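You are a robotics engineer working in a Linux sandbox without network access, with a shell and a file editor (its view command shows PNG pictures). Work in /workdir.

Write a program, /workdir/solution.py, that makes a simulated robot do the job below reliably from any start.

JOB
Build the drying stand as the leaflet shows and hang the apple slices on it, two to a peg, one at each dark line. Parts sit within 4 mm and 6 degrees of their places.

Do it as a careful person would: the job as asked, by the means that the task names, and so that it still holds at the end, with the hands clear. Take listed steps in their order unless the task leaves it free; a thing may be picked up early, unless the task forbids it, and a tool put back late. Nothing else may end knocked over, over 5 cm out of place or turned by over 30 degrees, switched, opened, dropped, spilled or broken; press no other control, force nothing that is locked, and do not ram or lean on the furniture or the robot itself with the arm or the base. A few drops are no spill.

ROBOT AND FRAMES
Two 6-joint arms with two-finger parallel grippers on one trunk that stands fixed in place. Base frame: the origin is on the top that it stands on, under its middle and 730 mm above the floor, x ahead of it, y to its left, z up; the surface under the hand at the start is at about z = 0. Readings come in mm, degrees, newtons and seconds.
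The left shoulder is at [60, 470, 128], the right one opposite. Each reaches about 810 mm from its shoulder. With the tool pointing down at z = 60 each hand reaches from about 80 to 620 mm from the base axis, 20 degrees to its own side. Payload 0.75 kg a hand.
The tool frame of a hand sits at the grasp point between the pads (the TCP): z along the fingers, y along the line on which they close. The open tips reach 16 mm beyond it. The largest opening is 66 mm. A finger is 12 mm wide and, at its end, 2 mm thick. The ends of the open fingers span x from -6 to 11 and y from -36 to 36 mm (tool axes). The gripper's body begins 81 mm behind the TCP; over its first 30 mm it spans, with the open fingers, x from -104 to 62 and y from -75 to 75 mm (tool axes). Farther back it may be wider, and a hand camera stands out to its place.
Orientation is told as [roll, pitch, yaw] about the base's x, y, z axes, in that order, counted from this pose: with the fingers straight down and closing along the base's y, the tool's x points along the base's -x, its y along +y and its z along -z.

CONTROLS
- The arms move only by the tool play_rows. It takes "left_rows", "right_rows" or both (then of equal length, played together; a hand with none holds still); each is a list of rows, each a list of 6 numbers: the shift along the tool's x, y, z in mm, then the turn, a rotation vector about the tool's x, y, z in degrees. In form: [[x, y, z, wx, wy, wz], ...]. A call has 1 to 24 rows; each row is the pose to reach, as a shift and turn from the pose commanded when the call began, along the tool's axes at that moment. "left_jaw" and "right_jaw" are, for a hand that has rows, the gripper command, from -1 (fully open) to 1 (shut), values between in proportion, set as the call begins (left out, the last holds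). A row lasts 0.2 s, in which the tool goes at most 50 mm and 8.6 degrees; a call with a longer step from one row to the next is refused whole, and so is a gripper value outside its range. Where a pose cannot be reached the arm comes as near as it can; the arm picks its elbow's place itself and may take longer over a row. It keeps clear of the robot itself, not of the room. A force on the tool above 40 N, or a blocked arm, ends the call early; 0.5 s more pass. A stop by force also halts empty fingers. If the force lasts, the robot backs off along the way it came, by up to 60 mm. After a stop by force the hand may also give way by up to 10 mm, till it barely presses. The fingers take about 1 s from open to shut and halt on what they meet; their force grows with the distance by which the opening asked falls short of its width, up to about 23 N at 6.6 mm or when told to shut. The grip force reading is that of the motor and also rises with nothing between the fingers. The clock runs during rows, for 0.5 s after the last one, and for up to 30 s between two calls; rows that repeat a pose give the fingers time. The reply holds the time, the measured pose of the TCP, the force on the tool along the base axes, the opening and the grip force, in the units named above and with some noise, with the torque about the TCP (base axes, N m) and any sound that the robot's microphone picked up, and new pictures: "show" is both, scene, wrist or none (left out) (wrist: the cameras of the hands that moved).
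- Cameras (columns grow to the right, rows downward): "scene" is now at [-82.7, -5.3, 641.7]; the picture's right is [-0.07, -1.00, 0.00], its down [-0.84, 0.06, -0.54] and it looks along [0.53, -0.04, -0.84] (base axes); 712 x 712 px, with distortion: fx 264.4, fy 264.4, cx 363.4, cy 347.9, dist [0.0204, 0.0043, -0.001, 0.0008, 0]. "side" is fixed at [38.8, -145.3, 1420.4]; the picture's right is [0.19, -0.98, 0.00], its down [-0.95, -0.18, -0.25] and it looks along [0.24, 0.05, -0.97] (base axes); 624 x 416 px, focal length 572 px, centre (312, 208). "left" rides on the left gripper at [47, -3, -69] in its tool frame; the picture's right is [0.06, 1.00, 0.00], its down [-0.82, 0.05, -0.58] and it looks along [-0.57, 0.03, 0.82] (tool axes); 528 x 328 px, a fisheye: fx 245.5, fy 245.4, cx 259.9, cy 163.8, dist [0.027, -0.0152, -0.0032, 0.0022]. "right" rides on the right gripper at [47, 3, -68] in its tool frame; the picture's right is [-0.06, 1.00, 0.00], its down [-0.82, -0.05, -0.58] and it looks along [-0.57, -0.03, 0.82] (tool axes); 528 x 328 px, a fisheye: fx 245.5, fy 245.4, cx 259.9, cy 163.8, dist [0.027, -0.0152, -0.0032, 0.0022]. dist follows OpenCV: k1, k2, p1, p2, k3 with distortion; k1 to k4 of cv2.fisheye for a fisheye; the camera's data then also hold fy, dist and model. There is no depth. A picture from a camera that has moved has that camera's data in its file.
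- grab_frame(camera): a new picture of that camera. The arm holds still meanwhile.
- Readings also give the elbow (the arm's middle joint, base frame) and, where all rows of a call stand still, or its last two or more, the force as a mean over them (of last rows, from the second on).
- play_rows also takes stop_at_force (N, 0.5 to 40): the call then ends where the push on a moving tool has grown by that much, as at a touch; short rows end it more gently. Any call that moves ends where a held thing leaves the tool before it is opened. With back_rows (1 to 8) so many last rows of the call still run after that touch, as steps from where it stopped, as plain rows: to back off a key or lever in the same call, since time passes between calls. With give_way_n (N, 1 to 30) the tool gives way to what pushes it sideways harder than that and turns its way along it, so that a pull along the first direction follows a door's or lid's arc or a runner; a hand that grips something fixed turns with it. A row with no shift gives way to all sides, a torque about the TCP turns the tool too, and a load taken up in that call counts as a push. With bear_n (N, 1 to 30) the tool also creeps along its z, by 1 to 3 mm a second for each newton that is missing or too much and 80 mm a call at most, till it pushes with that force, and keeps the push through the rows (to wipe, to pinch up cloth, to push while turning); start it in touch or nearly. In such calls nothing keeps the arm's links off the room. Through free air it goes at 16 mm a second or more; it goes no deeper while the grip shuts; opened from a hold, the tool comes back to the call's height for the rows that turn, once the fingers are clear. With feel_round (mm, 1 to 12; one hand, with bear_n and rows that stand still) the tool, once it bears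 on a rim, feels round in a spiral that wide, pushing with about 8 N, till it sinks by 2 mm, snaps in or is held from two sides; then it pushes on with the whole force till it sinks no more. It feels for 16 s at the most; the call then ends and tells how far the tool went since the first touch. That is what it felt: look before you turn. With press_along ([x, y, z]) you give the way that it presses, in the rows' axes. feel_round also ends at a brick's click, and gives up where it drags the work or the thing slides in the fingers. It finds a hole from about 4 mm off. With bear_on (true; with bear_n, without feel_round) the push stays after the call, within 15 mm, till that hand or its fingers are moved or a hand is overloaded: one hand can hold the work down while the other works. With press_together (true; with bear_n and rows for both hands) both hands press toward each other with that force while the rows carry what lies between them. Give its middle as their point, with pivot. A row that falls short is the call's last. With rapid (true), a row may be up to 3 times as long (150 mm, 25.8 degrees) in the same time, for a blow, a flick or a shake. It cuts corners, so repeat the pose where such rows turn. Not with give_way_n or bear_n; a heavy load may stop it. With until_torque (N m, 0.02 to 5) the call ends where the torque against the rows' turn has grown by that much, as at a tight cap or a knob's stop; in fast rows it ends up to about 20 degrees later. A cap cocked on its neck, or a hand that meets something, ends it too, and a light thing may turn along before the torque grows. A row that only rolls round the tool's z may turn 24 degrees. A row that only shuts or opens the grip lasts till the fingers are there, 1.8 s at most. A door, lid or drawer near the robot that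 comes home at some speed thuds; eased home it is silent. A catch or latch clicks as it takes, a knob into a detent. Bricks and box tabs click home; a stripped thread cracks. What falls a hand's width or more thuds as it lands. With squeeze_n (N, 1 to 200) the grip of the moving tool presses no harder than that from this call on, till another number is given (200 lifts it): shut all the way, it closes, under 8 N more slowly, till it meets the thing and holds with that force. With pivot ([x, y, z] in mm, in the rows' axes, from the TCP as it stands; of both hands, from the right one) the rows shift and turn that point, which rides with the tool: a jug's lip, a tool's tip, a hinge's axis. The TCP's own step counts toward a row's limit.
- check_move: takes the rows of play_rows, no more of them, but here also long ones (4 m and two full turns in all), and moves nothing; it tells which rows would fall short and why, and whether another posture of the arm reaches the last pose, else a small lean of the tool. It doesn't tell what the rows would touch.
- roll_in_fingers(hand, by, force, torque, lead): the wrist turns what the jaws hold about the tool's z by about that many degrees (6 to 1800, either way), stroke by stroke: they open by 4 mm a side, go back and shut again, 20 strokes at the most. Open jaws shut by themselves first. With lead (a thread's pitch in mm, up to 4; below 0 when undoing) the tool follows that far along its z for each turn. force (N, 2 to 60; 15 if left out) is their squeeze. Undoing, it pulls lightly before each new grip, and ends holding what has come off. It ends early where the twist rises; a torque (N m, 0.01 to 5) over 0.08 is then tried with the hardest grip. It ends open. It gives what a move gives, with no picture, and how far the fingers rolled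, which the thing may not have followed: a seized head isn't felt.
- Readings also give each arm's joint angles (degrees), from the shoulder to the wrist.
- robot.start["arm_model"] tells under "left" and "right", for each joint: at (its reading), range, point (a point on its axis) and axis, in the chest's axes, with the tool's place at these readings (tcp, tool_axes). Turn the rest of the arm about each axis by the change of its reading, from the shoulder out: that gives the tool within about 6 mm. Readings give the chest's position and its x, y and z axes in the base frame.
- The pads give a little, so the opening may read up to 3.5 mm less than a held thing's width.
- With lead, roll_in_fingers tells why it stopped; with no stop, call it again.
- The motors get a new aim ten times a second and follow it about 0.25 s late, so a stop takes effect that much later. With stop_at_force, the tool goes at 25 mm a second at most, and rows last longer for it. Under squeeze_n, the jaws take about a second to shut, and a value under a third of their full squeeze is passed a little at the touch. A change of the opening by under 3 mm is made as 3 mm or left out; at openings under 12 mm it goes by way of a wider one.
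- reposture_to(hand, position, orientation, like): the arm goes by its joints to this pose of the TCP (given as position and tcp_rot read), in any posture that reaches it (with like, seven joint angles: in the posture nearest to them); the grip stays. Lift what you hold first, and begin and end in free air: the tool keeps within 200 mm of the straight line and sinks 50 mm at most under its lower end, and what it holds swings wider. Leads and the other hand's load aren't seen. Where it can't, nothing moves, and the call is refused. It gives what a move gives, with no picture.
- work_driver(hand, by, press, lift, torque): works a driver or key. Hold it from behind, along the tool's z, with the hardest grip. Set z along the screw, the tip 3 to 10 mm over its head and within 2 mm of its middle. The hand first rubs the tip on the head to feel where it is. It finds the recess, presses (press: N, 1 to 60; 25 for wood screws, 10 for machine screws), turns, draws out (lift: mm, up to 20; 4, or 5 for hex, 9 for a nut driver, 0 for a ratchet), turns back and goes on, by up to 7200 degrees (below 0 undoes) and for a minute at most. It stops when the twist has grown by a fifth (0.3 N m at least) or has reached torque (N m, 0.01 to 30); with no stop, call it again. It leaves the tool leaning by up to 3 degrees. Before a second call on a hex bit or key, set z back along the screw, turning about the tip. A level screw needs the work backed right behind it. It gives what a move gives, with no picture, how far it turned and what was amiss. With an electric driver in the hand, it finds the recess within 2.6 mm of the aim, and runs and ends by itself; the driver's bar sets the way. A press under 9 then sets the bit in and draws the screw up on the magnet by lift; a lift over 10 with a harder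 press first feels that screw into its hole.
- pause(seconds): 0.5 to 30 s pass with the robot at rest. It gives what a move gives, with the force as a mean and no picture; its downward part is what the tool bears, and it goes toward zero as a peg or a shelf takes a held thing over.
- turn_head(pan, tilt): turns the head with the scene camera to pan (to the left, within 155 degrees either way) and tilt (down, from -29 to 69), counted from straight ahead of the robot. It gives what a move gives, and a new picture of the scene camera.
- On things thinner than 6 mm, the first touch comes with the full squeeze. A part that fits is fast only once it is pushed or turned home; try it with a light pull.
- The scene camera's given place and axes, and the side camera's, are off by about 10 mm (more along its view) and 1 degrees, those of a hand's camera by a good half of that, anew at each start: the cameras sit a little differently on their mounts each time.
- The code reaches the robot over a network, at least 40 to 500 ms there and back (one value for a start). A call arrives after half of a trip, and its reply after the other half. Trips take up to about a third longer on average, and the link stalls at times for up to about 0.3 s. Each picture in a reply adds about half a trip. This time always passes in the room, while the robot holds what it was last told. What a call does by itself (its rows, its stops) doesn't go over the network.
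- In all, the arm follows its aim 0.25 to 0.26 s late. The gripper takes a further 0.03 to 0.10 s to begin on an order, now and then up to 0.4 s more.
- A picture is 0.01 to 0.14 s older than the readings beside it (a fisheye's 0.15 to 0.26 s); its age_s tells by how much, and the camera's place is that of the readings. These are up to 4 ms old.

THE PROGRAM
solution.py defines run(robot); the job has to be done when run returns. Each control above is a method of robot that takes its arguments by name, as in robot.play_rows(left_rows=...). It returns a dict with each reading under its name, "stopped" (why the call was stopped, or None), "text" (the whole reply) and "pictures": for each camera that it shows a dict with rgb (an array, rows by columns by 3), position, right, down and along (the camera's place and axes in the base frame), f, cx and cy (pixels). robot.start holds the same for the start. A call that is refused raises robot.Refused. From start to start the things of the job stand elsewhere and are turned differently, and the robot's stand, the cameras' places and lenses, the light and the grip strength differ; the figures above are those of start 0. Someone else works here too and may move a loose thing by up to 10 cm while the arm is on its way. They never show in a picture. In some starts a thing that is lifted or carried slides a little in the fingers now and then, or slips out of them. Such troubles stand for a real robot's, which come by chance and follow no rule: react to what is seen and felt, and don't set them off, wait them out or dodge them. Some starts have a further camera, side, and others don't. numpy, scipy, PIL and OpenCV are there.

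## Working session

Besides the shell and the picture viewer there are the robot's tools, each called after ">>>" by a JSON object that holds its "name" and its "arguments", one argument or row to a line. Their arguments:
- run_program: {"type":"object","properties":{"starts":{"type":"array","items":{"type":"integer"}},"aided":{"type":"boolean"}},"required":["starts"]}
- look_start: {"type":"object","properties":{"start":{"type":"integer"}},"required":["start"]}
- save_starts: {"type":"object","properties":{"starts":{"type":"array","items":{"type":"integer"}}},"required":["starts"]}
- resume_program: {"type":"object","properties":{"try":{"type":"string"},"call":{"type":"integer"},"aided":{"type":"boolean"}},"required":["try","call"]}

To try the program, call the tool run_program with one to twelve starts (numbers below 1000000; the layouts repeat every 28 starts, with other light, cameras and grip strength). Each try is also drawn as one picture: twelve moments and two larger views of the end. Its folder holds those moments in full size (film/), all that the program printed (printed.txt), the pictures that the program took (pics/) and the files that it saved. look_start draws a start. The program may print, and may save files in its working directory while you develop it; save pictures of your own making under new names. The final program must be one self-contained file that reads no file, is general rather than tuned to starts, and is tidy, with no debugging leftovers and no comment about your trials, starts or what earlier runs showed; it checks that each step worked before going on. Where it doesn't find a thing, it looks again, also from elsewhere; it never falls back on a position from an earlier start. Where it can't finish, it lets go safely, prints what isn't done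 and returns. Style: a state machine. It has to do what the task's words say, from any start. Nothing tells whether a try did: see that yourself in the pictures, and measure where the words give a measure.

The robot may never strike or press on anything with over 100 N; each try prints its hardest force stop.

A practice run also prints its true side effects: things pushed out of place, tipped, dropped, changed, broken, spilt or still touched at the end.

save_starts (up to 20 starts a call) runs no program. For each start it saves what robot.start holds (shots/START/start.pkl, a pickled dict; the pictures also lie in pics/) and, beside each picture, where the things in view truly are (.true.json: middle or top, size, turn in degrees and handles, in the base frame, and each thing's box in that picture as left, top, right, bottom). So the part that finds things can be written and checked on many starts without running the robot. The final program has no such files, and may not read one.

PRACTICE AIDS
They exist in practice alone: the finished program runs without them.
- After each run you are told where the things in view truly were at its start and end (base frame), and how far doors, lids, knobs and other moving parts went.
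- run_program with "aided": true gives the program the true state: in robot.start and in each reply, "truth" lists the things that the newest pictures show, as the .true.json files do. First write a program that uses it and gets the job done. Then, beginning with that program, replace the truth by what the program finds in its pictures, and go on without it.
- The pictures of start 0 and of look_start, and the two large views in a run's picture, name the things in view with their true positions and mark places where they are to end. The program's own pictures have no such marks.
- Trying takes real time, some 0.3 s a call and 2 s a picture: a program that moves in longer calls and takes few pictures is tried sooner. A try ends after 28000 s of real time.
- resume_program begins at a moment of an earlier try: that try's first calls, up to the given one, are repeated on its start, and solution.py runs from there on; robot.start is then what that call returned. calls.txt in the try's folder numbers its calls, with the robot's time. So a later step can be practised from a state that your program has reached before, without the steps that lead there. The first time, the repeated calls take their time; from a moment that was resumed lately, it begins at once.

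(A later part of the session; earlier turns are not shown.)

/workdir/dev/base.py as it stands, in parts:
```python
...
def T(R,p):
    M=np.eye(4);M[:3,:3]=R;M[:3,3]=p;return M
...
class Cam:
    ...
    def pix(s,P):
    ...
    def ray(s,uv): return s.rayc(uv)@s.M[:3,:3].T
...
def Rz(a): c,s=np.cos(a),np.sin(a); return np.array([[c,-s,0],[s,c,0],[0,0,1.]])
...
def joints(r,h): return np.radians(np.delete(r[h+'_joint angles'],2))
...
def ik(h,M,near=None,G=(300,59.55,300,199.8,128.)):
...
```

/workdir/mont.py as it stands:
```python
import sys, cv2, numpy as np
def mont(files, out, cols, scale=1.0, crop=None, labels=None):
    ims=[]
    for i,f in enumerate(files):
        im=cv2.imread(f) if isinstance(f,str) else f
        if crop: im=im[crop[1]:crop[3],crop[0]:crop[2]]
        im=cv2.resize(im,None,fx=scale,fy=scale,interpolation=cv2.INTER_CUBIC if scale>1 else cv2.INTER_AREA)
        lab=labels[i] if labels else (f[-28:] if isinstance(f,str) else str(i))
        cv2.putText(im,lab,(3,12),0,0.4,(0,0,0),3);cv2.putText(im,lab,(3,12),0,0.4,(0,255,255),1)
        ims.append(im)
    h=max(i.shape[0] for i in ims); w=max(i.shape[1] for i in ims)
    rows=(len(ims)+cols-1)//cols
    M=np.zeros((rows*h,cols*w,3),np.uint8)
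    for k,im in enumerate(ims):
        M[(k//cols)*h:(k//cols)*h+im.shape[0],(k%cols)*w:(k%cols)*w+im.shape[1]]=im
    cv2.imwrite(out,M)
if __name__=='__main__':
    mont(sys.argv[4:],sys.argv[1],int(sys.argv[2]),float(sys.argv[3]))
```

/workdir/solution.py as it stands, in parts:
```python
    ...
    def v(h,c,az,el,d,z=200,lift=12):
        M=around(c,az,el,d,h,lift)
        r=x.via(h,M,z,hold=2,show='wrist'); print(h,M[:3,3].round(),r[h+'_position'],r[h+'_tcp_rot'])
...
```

View /workdir/v/a.png

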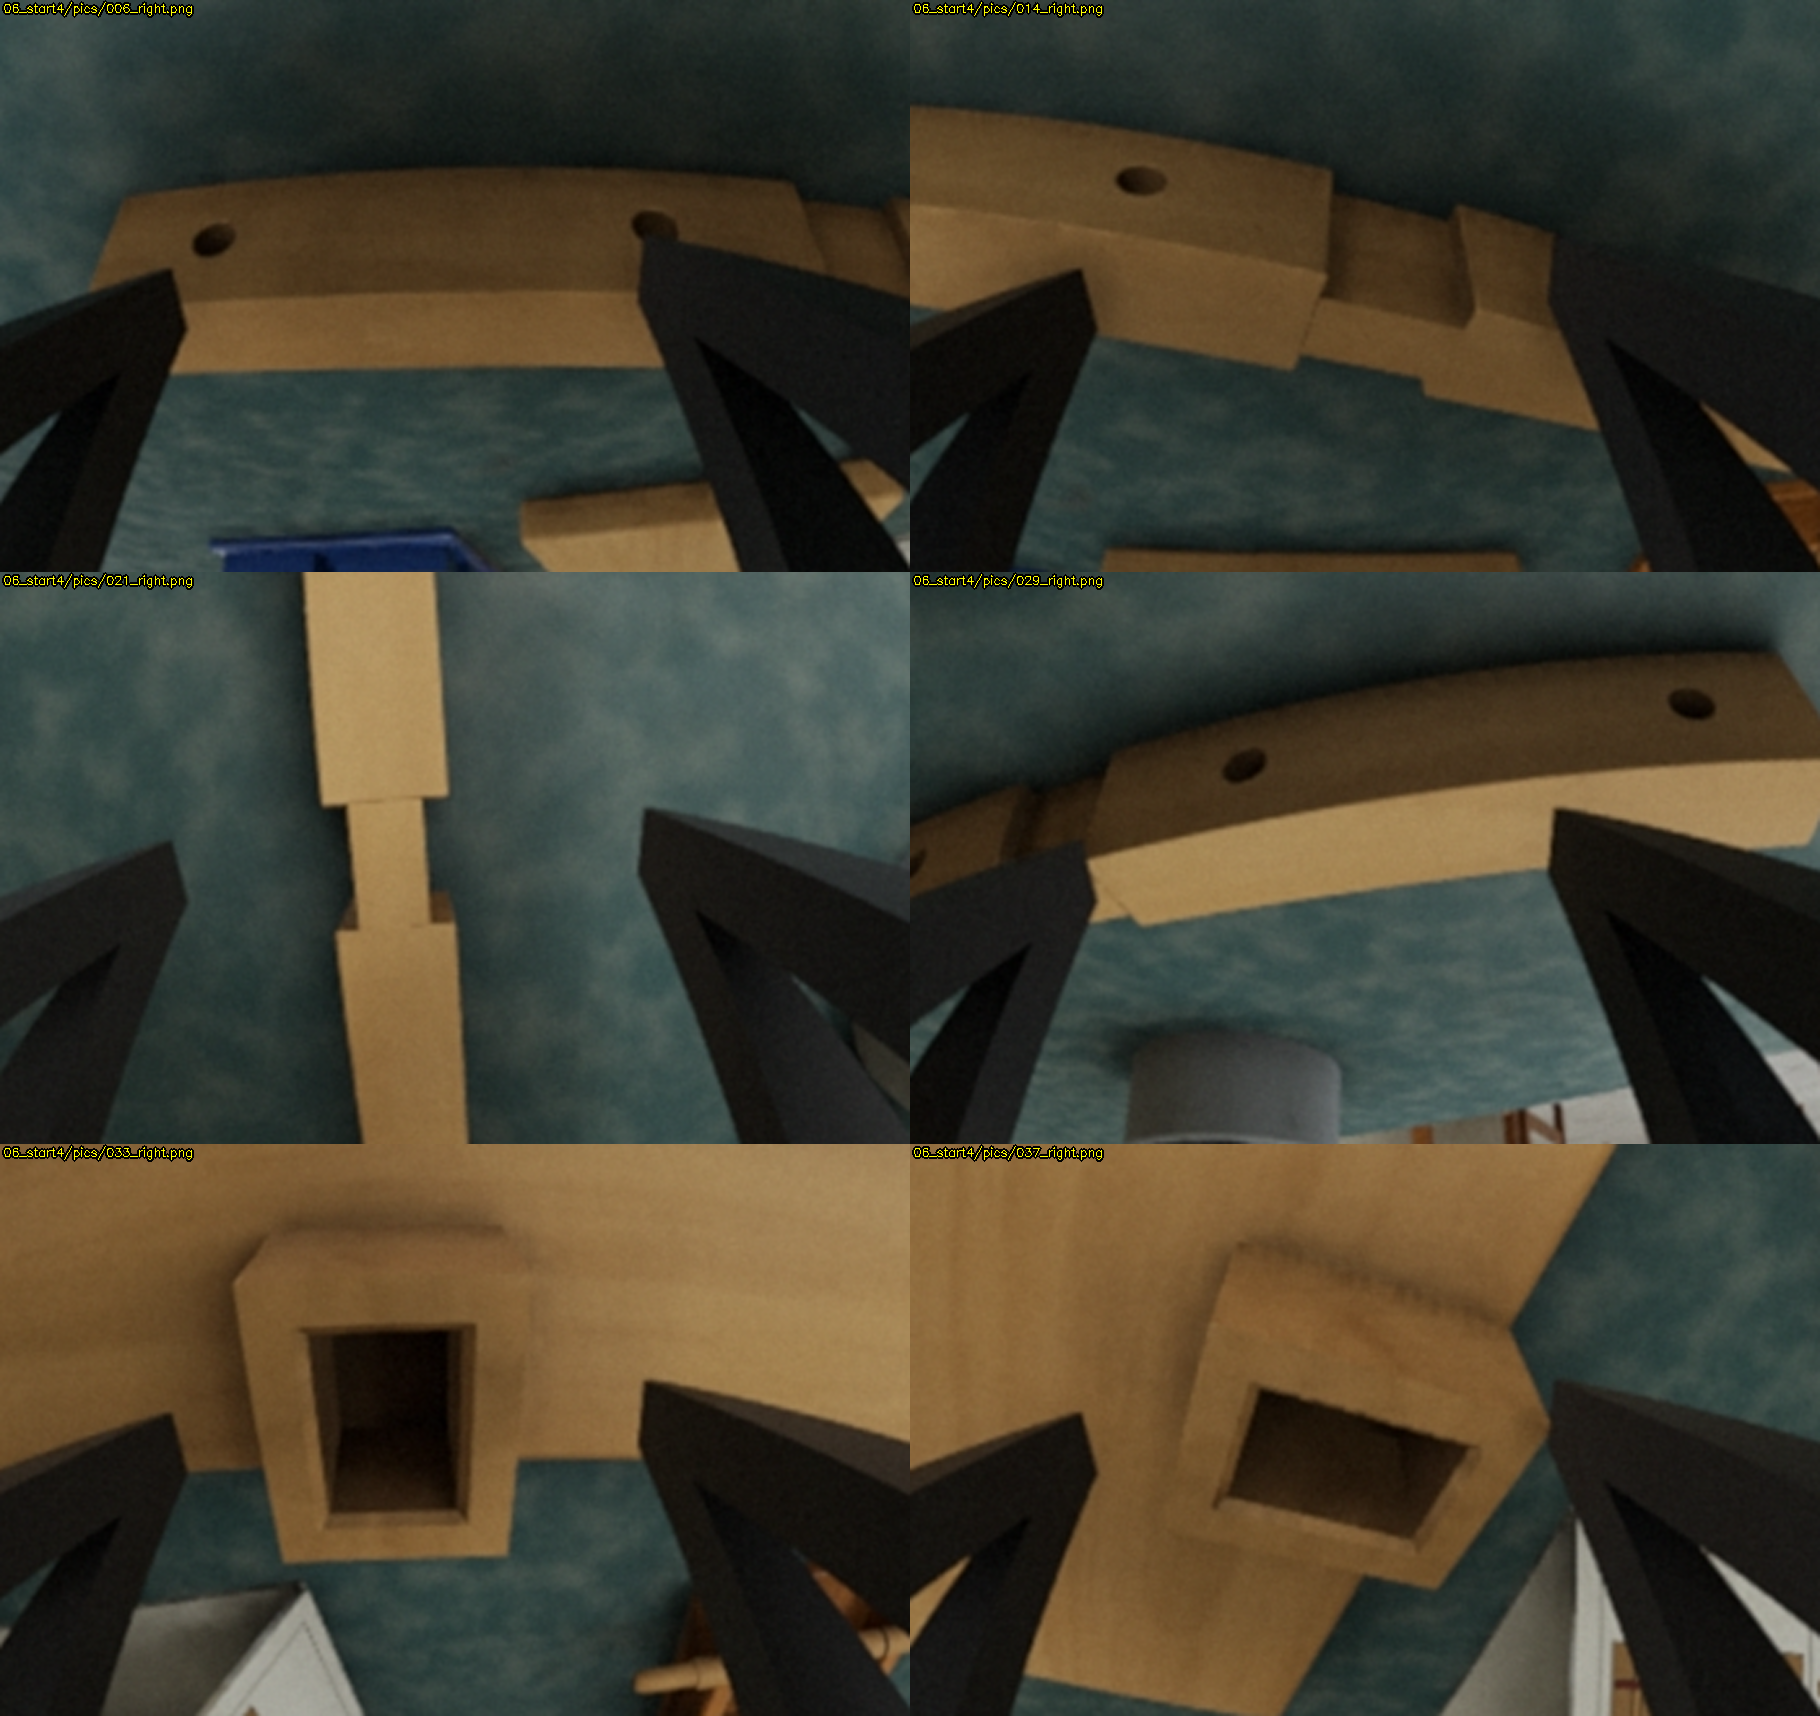

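View /workdir/v/b.png

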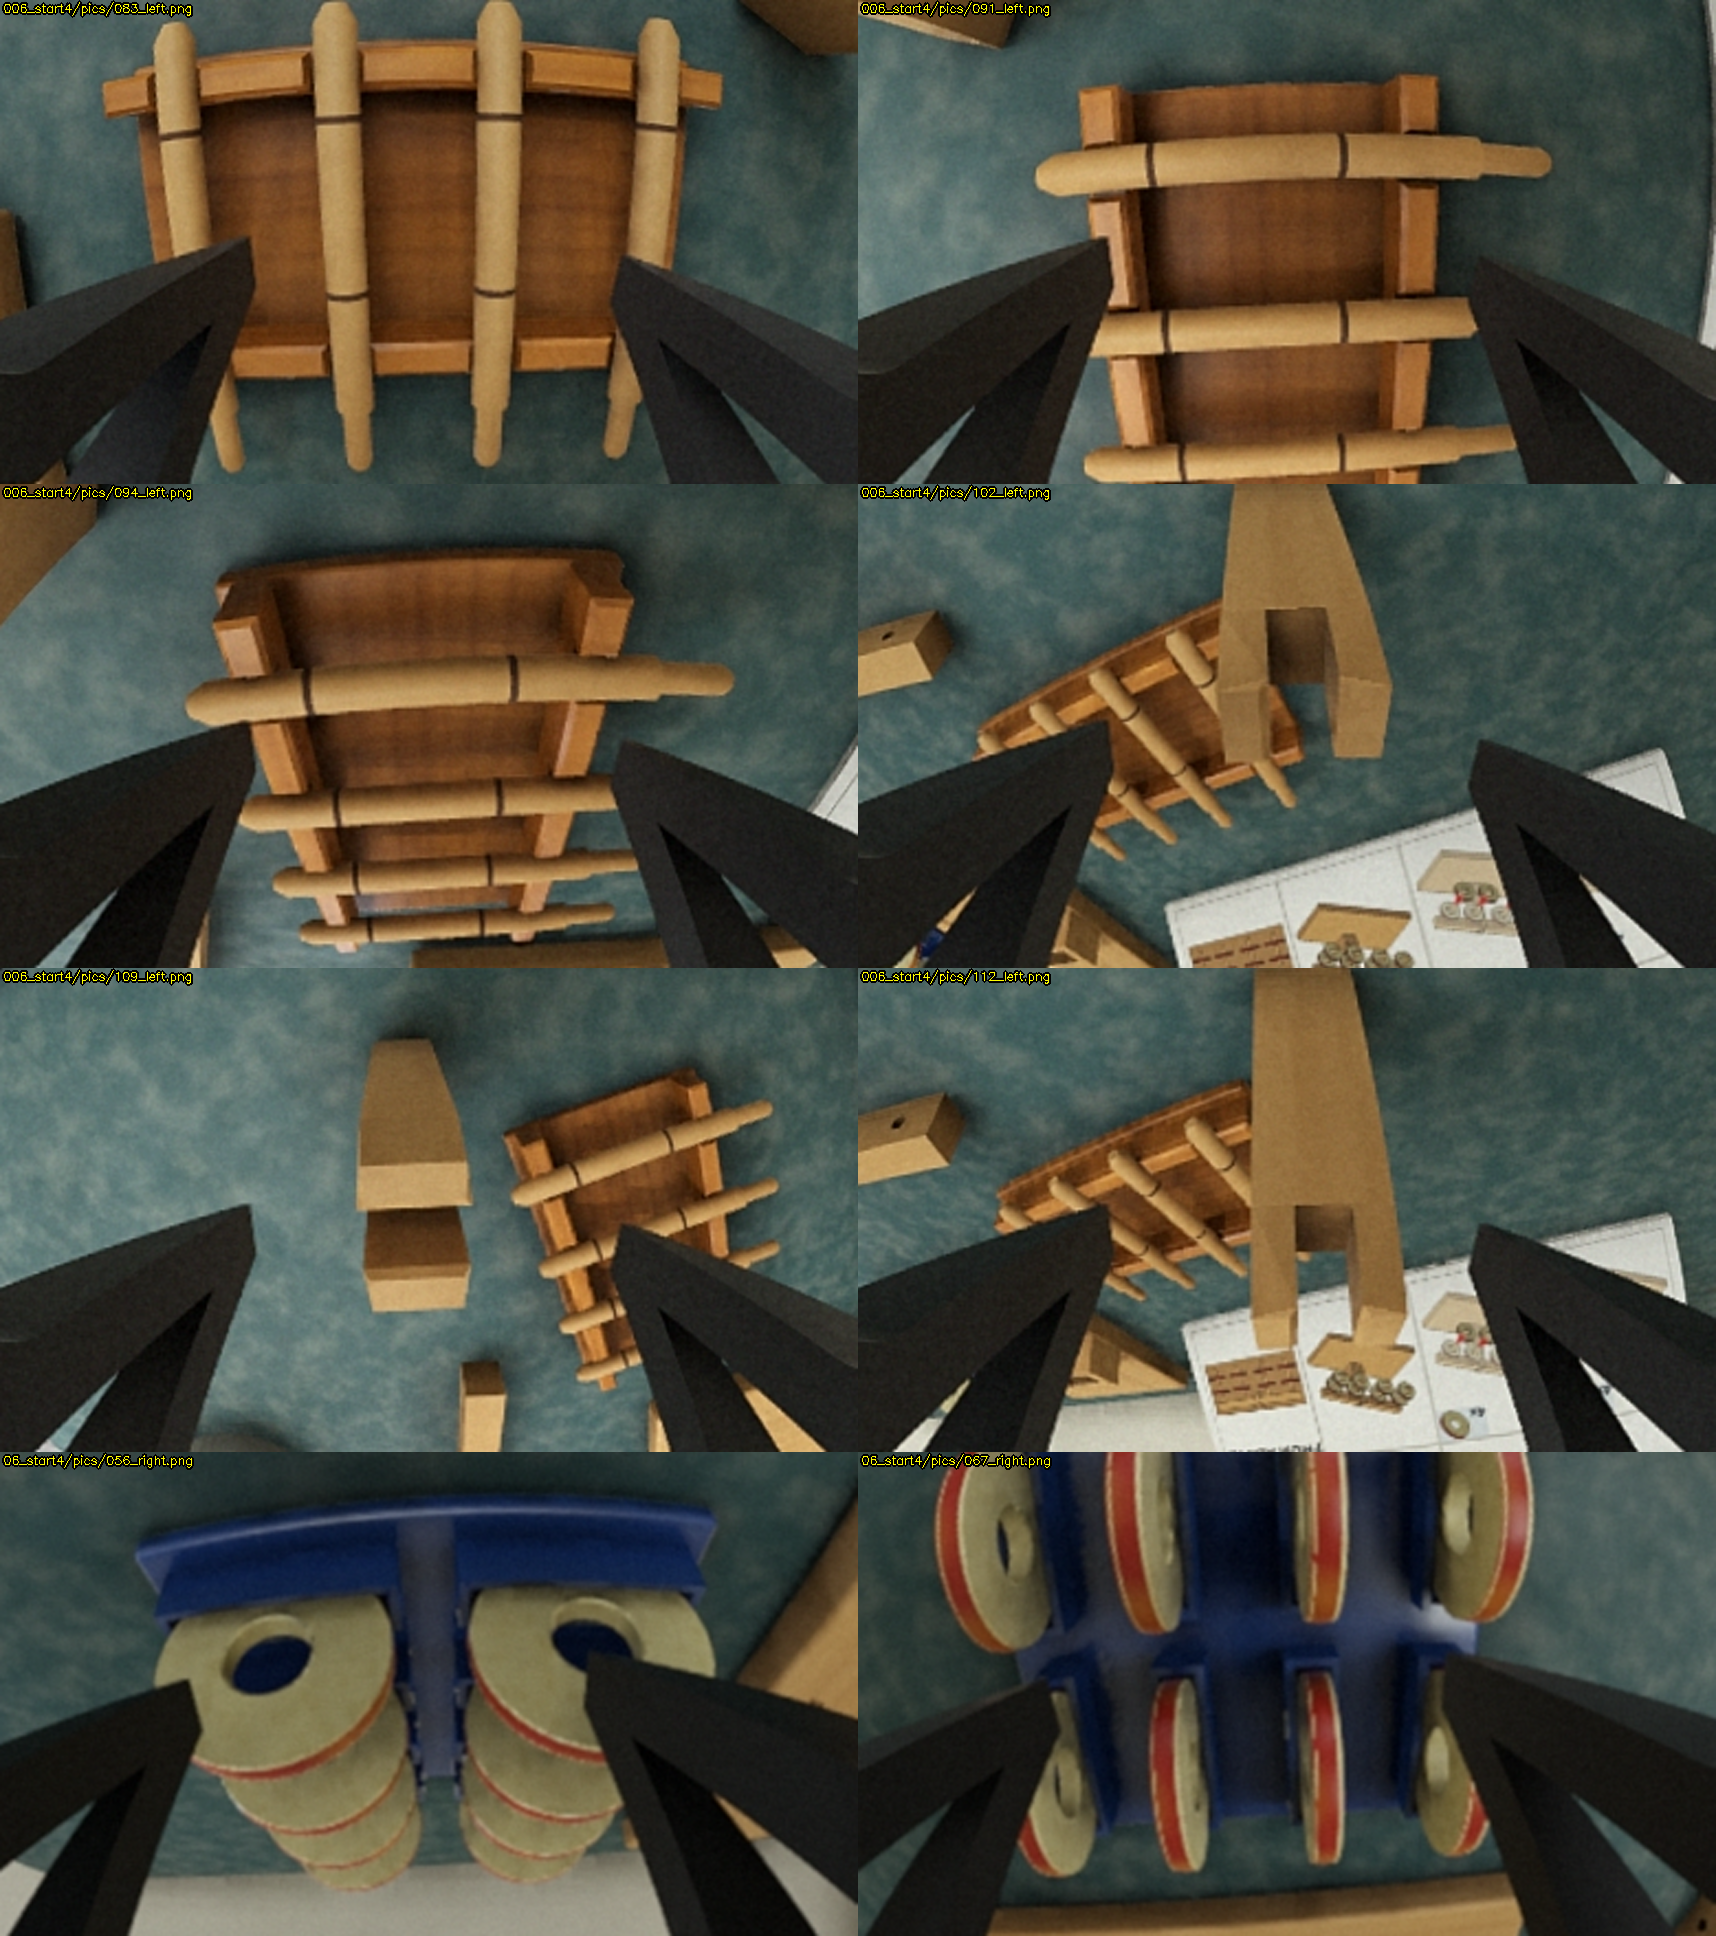

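```bash
cd /workdir
python3 - <<'E'
import sys;sys.path.insert(0,'/workdir/dev')
from base import *
np.set_printoptions(precision=2,suppress=True,linewidth=200)
L=pickle.load(open('/workdir/runs/006_start4/log.pkl','rb'))
prev={}
for n,k,r in L[1:60]:
    if 'cmd' not in k: continue
    h=k.get('hand') or('left' if 'left_rows' in k else 'right')
    q=joints(r,h);qc=ik(h,k['cmd'],q)
    if h in prev and 'show' in k: print(h[0],np.degrees(q).round(),np.degrees(qc-prev[h]).round(),np.degrees(q-qc),np.array(r[h+'_wrist_force']),len(k.get(h+'_rows',[])))
    prev[h]=qc
for n,k,r in L:
    for h in('left','right'):
        if h+'_jaw' in k: print(k[h+'_jaw'],r[h+'_grip_width'],r[h+'_grasp_force'],r[h+'_position'])
E
python3 - <<'E'
from mont import *
import glob
R=sorted(glob.glob('/workdir/runs/006_start4/pics/*right.png'))[-4:];L=sorted(glob.glob('/workdir/runs/006_start4/pics/*left.png'))[-4:]
g=lambda f:(255*(cv2.imread(f)/255.)**0.5).astype(np.uint8)
mont([g(f) for f in R[:3]+L[3:]],'/workdir/v/a.png',2,1.7)
E
```

```text
r [ 99.  10. 119. -29.  71. 129.] [  0.   7.   5.  -1. -11.   6.] [-0.44  0.16 -0.16  0.59  0.18 -0.83] [ 0.2 -0.3  1.5] 4
r [ 84.   0. 122.  -8.  60. 104.] [0. 0. 0. 0. 0. 0.] [ 0.24  1.06  0.09 -0.29  0.11  0.63] [-0.1  5.4  0.2] 3
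r [ 90.  12. 112. -26.  59.  99.] [0. 0. 0. 0. 0. 0.] [-0.22  0.22  0.77  0.21 -0.1   0.11] [ 0.3 -6.   0.5] 3
r [ 77.  -3. 130.  -5.  32.   7.] [ 0.  4.  3. -1. -7.  1.] [ 0.21  0.41  0.02  0.06  0.17 -0.3 ] [0.1 0.5 2.4] 3
r [75. 20. 93.  1. 81.  1.] [0. 0. 0. 0. 0. 0.] [ 0.18  0.43  0.91 -0.12 -0.14  0.22] [-2.1 -5.1 -0.4] 3
r [ 69.  -1. 123.   8.  56. -78.] [ 0.  3.  3.  0. -5. -1.] [ 0.06  0.16  0.15 -0.07  0.07 -0.1 ] [0.4 0.2 2.5] 3
r [  55.    4.  125.   32.   58. -117.] [ 0.  0.  0.  0. -0. -0.] [ 0.14  0.1   0.27 -0.07 -0.13 -0.01] [ 0.3 -0.1  1.9] 3
r [ 41.  43.  50.   5.  84. -52.] [  0.  -1.  13.   0. -11.  -1.] [ 0.03  1.68  0.44  0.02 -0.05  0.22] [7.2 7.5 0.5] 4
r [47. 32. 71. -9. 64. 26.] [0. 0. 0. 0. 0. 0.] [-0.24  1.91  0.25  0.14 -0.02 -0.42] [ 6.4  5.8 -1.1] 3
r [ 40.  12.  96.   9.  48. -23.] [0. 0. 0. 0. 0. 0.] [ 0.35  1.62  0.07 -0.84  0.22  0.97] [ 5.6  4.7 -0.9] 3
r [ 39.  29.  53.  -1. 102. -20.] [0. 0. 0. 0. 0. 0.] [ 0.17  0.38  1.02  0.18 -0.08 -0.07] [-6.4 -5.  -2.8] 3
r [49. 21. 70. -5. 87. 45.] [0. 0. 0. 0. 0. 0.] [-0.24  1.95 -0.25  0.32  0.5  -0.59] [5.6 6.5 1.8] 3
r [ 30.  23.  65.   6.  89. -63.] [0. 0. 0. 0. 0. 0.] [ 0.33  0.45  1.07 -0.39 -0.15  0.6 ] [-6.3 -4.  -2.6] 3
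r [ 45. -18. 146. -49.  37.  82.] [  0.   9.   9. -13. -13.  17.] [-0.05  0.3   0.06  0.34  0.07 -0.2 ] [-0.5  0.8  2.1] 5
r [ 25. -20. 139.  -3.  40.   4.] [0. 0. 0. 0. 0. 0.] [ 0.12  0.06  0.99  0.15 -0.2   0.04] [-4.4 -0.7 -1.2] 3
r [19. 10. 94.  3. 85. 18.] [0. 0. 0. 0. 0. 0.] [ 0.15  0.47  0.81  0.08 -0.14 -0.51] [-5.4 -1.1 -1.2] 3
r [ 20.   8. 100.  -3.  75. -69.] [0. 0. 0. 0. 0. 0.] [ 0.32  1.45  0.15 -0.16  0.19  0.39] [ 6.1  2.7 -0.3] 3
r [ -1.   4. 109.  23.  69. -99.] [0. 0. 0. 0. 0. 0.] [ 0.41  1.1   0.21 -0.59 -0.45  0.54] [ 5.7  0.6 -1.3] 3
0 33.0 0.0 [399.9, -451.0, 269.8]
0.6 13.0 0.0 [399.4, -450.9, 270.7]
1 0.0 23.5 [399.4, -450.4, 271.0]
-1 66.0 0.0 [399.6, -450.2, 271.4]
0 33.0 0.0 [398.2, 449.5, 272.9]
0.6 13.0 0.0 [397.9, 449.6, 273.0]
1 0.0 23.2 [398.7, 449.6, 273.3]
-1 66.0 0.1 [398.0, 449.8, 273.3]
```

View /workdir/v/a.png

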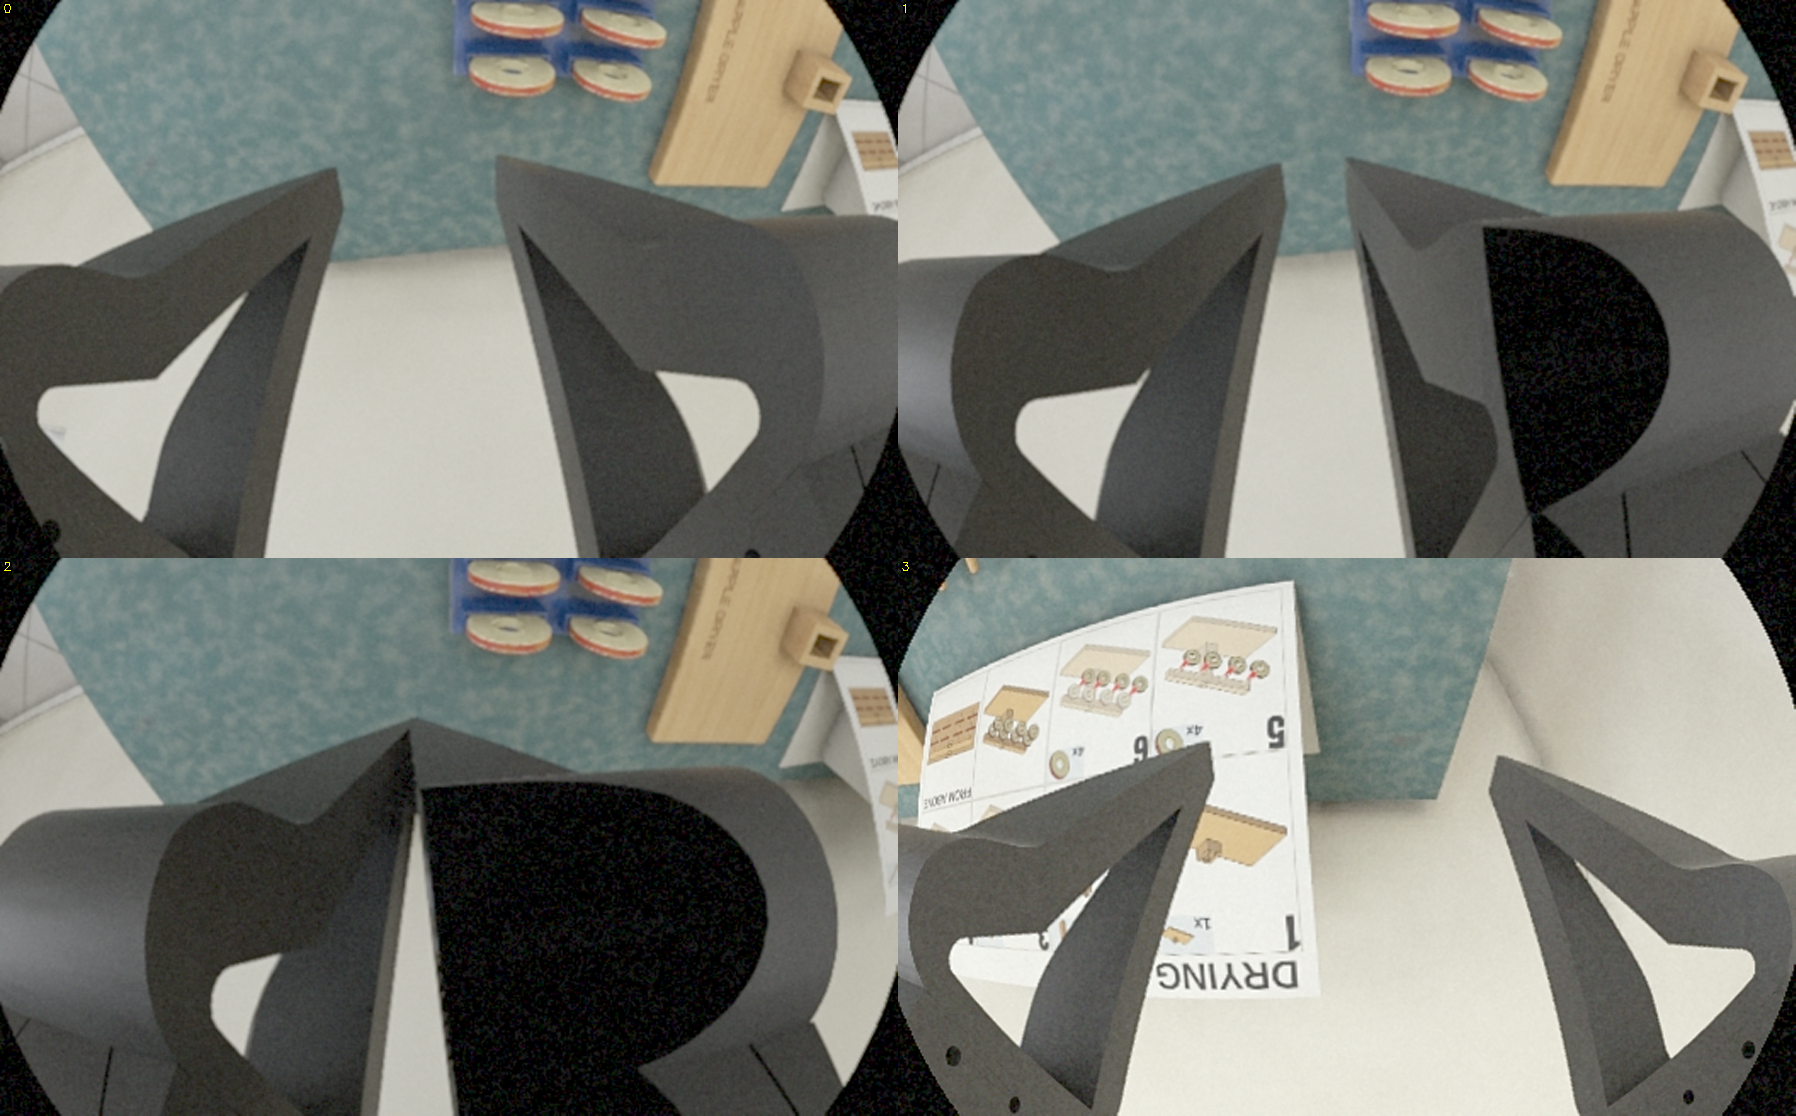

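```bash
cd /workdir; cat > dev/vis.py <<'E'
import numpy as np, cv2
from base import *
from scipy.spatial import cKDTree
WOOD,TABLE,REST,BLUE,FLESH,PEEL,DARK,NONE=range(8)
class Shape:
    def __init__(s,mat=WOOD,counts=None):
        s.mat=mat;s.boxes=[];s.rounds=[];s.P=[];s.D=[];s.tag=[];s.rim=[];s.counts=counts;s.n=[];s.names=[];s.kind=[];s.S=[]
    def count(s,n):
        if s.counts is not None: n=s.counts[len(s.n)]
        s.n.append(n);return n
    def box(s,x0,x1,y0,y1,z0,z1): s.boxes.append([min(x0,x1),min(y0,y1),min(z0,z1),max(x0,x1),max(y0,y1),max(z0,z1)])
    def add(s,P,D,name,kind,rim=0,slope=0):
        n=len(P);s.P.append(P);s.D.append(D*np.ones((n,3)));s.tag.append(np.full(n,len(s.names)));s.names.append(name);s.kind.append(np.full(n,kind));s.rim.append(rim*np.ones(n));s.S.append(slope*np.ones(n))
    def line(s,A,B,name='',kind=0,trim=1.5):
        A=np.array(A,float);B=np.array(B,float);L=np.linalg.norm(B-A);n=s.count(max(1,int((L-2*trim)/1.5)+1))
        t=np.linspace(trim/L,1-trim/L,n) if n>1 else np.array([.5])
        s.add(A+t[:,None]*(B-A),(B-A)/L,name,kind)
    def rect(s,x0,x1,y0,y1,z,name,**k):
        C=[(x0,y0,z),(x1,y0,z),(x1,y1,z),(x0,y1,z)]
        for i in range(4): s.line(C[i],C[(i+1)%4],name,**k)
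    def posts(s,x0,x1,y0,y1,z0,z1,name):
        for x in(x0,x1):
            for y in(y0,y1): s.line((x,y,z0),(x,y,z1),name)
    def circle(s,x,y,z,r,name,kind=0):
        n=s.count(max(16,int(2*np.pi*r/1.2)));a=np.arange(n)*2*np.pi/n
        s.add(np.c_[x+r*np.cos(a),np.full(n,y),z+r*np.sin(a)],np.c_[-np.sin(a),np.zeros(n),np.cos(a)],name,kind)
    def tube(s,y0,y1,r0,r1,name,trim=1):
        n=s.count(max(1,int((abs(y1-y0)-2*trim)/1.5)+1));t=np.linspace(trim,abs(y1-y0)-trim,n)/abs(y1-y0) if n>1 else np.array([.5])
        for sg in(1,-1): s.add(np.c_[np.zeros(n),y0+t*(y1-y0),np.zeros(n)],np.array([0,1.,0]),name,0,sg*(r0+t*(r1-r0)),(r1-r0)/(y1-y0))
    def done(s):
        for k in('P','D','tag','rim','kind','S'): setattr(s,k,np.concatenate(getattr(s,k)))
        s.boxes=np.array(s.boxes,float).reshape(-1,6);return s
    def edges(s,eye):
        P=s.P.copy();D=s.D.copy();m=s.rim!=0
        if m.any():
            r=np.abs(s.rim[m]);d=np.hypot(eye[0],eye[2]);a0=np.arctan2(eye[2],eye[0])
            c=(r+s.S[m]*(eye[1]-P[m,1]))/d
            a=a0+np.sign(s.rim[m])*np.arccos(np.clip(c,-1,1))
            P[m,0]=np.where(abs(c)<1,r*np.cos(a),0);P[m,2]=np.where(abs(c)<1,r*np.sin(a),0)
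            D[m,0]=s.S[m]*np.cos(a);D[m,2]=s.S[m]*np.sin(a)
        return P,D
    def cast(s,o,d,shrink=0):
        t=np.full(len(d),np.inf);d=np.where(np.abs(d)<1e-9,1e-9,d)
        if len(s.boxes):
            a=(s.boxes[None,:,:3]+shrink-o)/d[:,None];b=(s.boxes[None,:,3:]-shrink-o)/d[:,None]
            t0=np.minimum(a,b).max(2);t1=np.maximum(a,b).min(2)
            t=np.where((t0<t1)&(t0>0),t0,np.inf).min(1)
        A=d[:,0]**2+d[:,2]**2;B=o[0]*d[:,0]+o[2]*d[:,2];C=o[0]**2+o[2]**2
        for y0,y1,r,ri in s.rounds:
            a=(y0+shrink-o[1])/d[:,1];b=(y1-shrink-o[1])/d[:,1]
            q=B*B-A*(C-(r-shrink)**2);w=np.sqrt(np.maximum(q,0))
            t0=np.maximum(np.minimum(a,b),(-B-w)/A);t1=np.minimum(np.maximum(a,b),(-B+w)/A)
            if ri:
                w=np.sqrt(np.maximum(B*B-A*(C-(ri+shrink)**2),0));t0=np.where((t0>(-B-w)/A)&(t0<(-B+w)/A),(-B+w)/A,t0)
            t=np.minimum(t,np.where((q>0)&(t0<t1)&(t0>0),t0,np.inf))
        return t
def foot(g,counts=None):
    s=Shape(WOOD,counts);h,cy,ox,oy,ix,iy,top=[g[k] for k in('board','cy','ox','oy','ix','iy','top')];X,Y=g['fx'],g['fy']
    s.box(-X,X,-Y,Y,0,h);s.rect(-X,X,-Y,Y,h,'btop',trim=5);s.rect(-X,X,-Y,Y,0,'bbot',trim=5)
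    s.box(-ox,-ix,cy-oy,cy+oy,0,top);s.box(ix,ox,cy-oy,cy+oy,0,top);s.box(-ox,ox,cy-oy,cy-iy,0,top);s.box(-ox,ox,cy+iy,cy+oy,0,top)
    s.rect(-ox,ox,cy-oy,cy+oy,top,'stop');s.posts(-ox,ox,cy-oy,cy+oy,h,top,'spost');s.rect(-ix,ix,cy-iy,cy+iy,top,'mouth')
    return s.done()
def mast(g,counts=None):
    s=Shape(WOOD,counts);H,f,w,c=g['mh'],g['floor'],g['slot'],g['mouth'];X,Y=g['mx'],g['my']
    s.box(-X,X,-Y,Y,0,f);s.rect(-X,X,-Y,Y,0,'bot');s.posts(-X,X,-Y,Y,0,H,'post')
    for k in(-1,1):
        s.box(-X,X,k*w,k*Y,0,H-4);s.box(-X,X,k*c,k*Y,0,H);s.rect(-X,X,k*c,k*Y,H,'top')
        s.line((k*X,-w,f),(k*X,w,f),'floor')
    s.posts(-X,X,-w,w,f,H-4,'slot')
    return s.done()
def bar(g,counts=None):
    s=Shape(WOOD,counts);L,Y,H,wx,wy=g['bl'],g['by'],g['bh'],g['wx'],g['wy']
    s.box(-wx-1,wx+1,-wy,wy,0,H)
    for k in(-1,1):
        s.box(k*wx,k*L,-Y,Y,0,H);s.posts(k*wx,k*L,-Y,Y,0,H,'post')
        for z in(0,H):
            s.line((-wx,k*wy,z),(wx,k*wy,z),'waist');s.line((k*L,-Y,z),(k*L,Y,z),'end')
            for j in(-1,1):
                s.line((k*wx,j*Y,z),(k*L,j*Y,z),'long');s.line((k*wx,j*wy,z),(k*wx,j*Y,z),'step')
        for j in(-1,1):
            for x in(g['h1'],g['h2']): s.circle(k*x,j*Y,g['hz'],g['hr'],'hole',1)
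    return s.done()
def peg(g,counts=None):
    """along y, origin at the shoulder, tenon towards +y"""
    s=Shape(WOOD,counts);r,rt,L,Lt=g['pr'],g['tr'],g['pl'],g['tl']
    s.rounds=[(-L+g['cone'],0,r,0),(-1,Lt-g['tc'],rt,0),(-L,-L+g['cone']+1,g['er'],0),(0,Lt,g['te'],0)]
    s.tube(-L+g['cone'],0,r,r,'body');s.tube(0,Lt-g['tc'],rt,rt,'tenon');s.tube(-L,-L+g['cone'],g['er'],r,'cone');s.tube(Lt-g['tc'],Lt,rt,g['te'],'tcone',trim=.7)
    s.circle(0,Lt,0,g['te'],'tip');s.circle(0,-L,0,g['er'],'end');s.circle(0,0,0,r,'shoulder')
    for y in(g['l1'],g['l2']): s.circle(0,-y,0,r,'line',2)
    return s.done()
def apple(g,counts=None):
    s=Shape(FLESH,counts);R,r,t=g['ar'],g['ah'],g['at']
    s.rounds=[(-t,t,R,r)];s.tube(-t,t,R,R,'rim')
    for k in(-1,1): s.circle(0,k*t,0,R,'out');s.circle(0,k*t,0,r,'in')
    return s.done()
GEO=dict(board=18,cy=55,ox=23,oy=29,ix=14.5,iy=20.5,top=58,fx=160,fy=85,mh=145,floor=115,slot=7.6,mouth=9,mx=12,my=18,bl=150,by=12,bh=30,wx=13,wy=7,h1=40,h2=120,hz=15,hr=4,
 pr=5.5,tr=3.8,pl=114,tl=20,cone=8,er=2.5,tc=3,te=2,l1=35,l2=83,ar=31,ah=11,at=4)
def place(x,y,yaw,z=0): return T(Rz(np.radians(yaw)),[x,y,z])
def apply(M,P): return P@M[:3,:3].T+M[:3,3]
def castall(bodies,o,d,shrink=0):
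    t=np.where(d[:,2]<-1e-6,(-shrink-o[2])/np.minimum(d[:,2],-1e-6),np.inf);who=np.full(len(d),-1)
    for i,(sh,M) in enumerate(bodies):
        u=sh.cast((o-M[:3,3])@M[:3,:3],d@M[:3,:3],shrink);m=u<t;t[m]=u[m];who[m]=i
    return t,who
def visible(cam,bodies,i,mask=None,gap=3.5):
    sh,M=bodies[i];o=cam.M[:3,3];P,D=sh.edges((o-M[:3,3])@M[:3,:3]);W=apply(M,P)
    C=(W-o)@cam.M[:3,:3];uv=cam.pix(C);h,w=cam.rgb.shape[:2]
    tan=cam.pix(C+D@M[:3,:3].T@cam.M[:3,:3]*.5)-uv;L=np.linalg.norm(tan,axis=1)+1e-9;tan/=L[:,None]
    ok=(C[:,2]>8)&(uv[:,0]>3)&(uv[:,0]<w-4)&(uv[:,1]>3)&(uv[:,1]<h-4)
    ok&=np.arange(len(P))%np.maximum(1,np.round(gap/(3*L))).astype(int)==0
    k=np.nonzero(ok)[0]
    if mask is not None: k=k[mask[uv[k,1].astype(int),uv[k,0].astype(int)]==0]
    d=W[k]-o;r=np.linalg.norm(d,axis=1);t,_=castall(bodies,o,d/r[:,None],.25);k=k[t>r-.3]
    n=tan[k]@np.array([[0,1.],[-1,0]])
    a=castall(bodies,o,cam.ray(uv[k]-n*1.5))[1];b=castall(bodies,o,cam.ray(uv[k]+n*1.5))[1]
    flip=(a!=i)&(b==i);n[flip]*=-1;other=np.where(flip,a,b)
    return dict(k=k,uv=uv[k],n=n,other=other,kind=sh.kind[k],P=P[k])
def measure(img,v,R,sig=None):
    """strongest edge along each normal; returns offset, strength"""
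    s=np.arange(-R-3,R+3.1,.5);t=np.array([-2,-1,0,1,2.]);n=v['n'];tan=n@np.array([[0,-1.],[1,0]])
    G=v['uv'][:,None,None]+s[None,:,None,None]*n[:,None,None]+t[None,None,:,None]*tan[:,None,None]
    G=G.astype(np.float32).reshape(len(n),-1,2)
    I=cv2.remap(img,G[...,0],G[...,1],cv2.INTER_LINEAR,borderMode=cv2.BORDER_REPLICATE).reshape(len(n),len(s),len(t),3).mean(2)
    g=(I[:,4:]-I[:,:-4])[:,2:-2];mag=np.linalg.norm(g,axis=2)
    inner=I[:,:-8];outer=I[:,8:];warm=lambda c:(c[...,0]-c[...,2])/(c[...,0]+c[...,2]+10)
    sil=(v['other']==-1)[:,None]
    mag=np.where(sil,mag*np.clip((warm(inner)-warm(outer))/.15,0,1),mag)
    val=((I[:,:-8]+I[:,8:])/2-I[:,4:-4]).sum(2)
    mag=np.where((v['kind']==2)[:,None],np.maximum(val,0)*.6,mag)
    s=s[4:-4];pk=(mag[:,1:-1]>=mag[:,:-2])&(mag[:,1:-1]>mag[:,2:])
    sc=np.sqrt(mag[:,1:-1])*pk*np.exp(-.5*(s[1:-1]/(sig or R*.7))**2);j=sc.argmax(1)+1;r=np.arange(len(j))
    a,b,c=mag[r,j-1],mag[r,j],mag[r,j+1];off=s[j]+.25*(a-c)/np.minimum(a-2*b+c,-1e-6)
    return off,b*(sc.max(1)>0)
def fingermask(cam):
    g=cv2.GaussianBlur(cam.rgb,(0,0),1.5).astype(float)
    m=((g.max(2)<60)&(np.ptp(g,axis=2)<10)).astype(np.uint8);m=cv2.morphologyEx(m,cv2.MORPH_OPEN,np.ones((5,5)))
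    return cv2.dilate(m,np.ones((11,11)))
def overlay(cam,pts,sc=2,cols=None):
    im=cv2.resize((255*(cam.rgb[...,::-1]/255.)**.7).astype(np.uint8),None,fx=sc,fy=sc,interpolation=cv2.INTER_CUBIC)
    for i,p in enumerate(pts):
        cv2.circle(im,tuple(((p+.5)*sc*16-8).astype(int)),12,(0,0,255) if cols is None else cols[i],-1,cv2.LINE_AA,4)
    return im
E
cat > dev/t1.py <<'E'
from vis import *
import sys;sys.path.insert(0,'/workdir');from mont import mont
L=pickle.load(open('/workdir/runs/006_start4/log.pkl','rb'))
V=[(h,r,p) for n,k,r in L[1:] for h,p in r.get('pictures',{}).items() if h!='scene']
g=dict(GEO)
B=[(foot(g),place(467,-132,-2)),(mast(g),place(226,223,-19)),(bar(g),place(159,-98,71))]
for x,y in((321,165),(323,122),(326,81),(329,39)): B.append((peg(g),place(x,y,-86,27)@place(0,47,0)))
for x,y in((358,-296),(353,-376),(402,-299),(397,-379),(446,-302),(441,-382),(490,-305),(485,-385)): B.append((apple(g),place(x,y,-94,38)))
if __name__=='__main__':
  ims=[]
  for j in (0,4,7,10,11,15,22,25,27):
    h,r,p=V[j];c=Cam(p);m=fingermask(c)
    ims.append(overlay(c,np.concatenate([visible(c,B,i,m)['uv'] for i in range(len(B))]),1.2))
  mont(ims,'/workdir/v/a.png',3)
E
cd dev; time python3 t1.py
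```

```text
real	0m1.282s
user	0m1.164s
sys	0m0.186s
```

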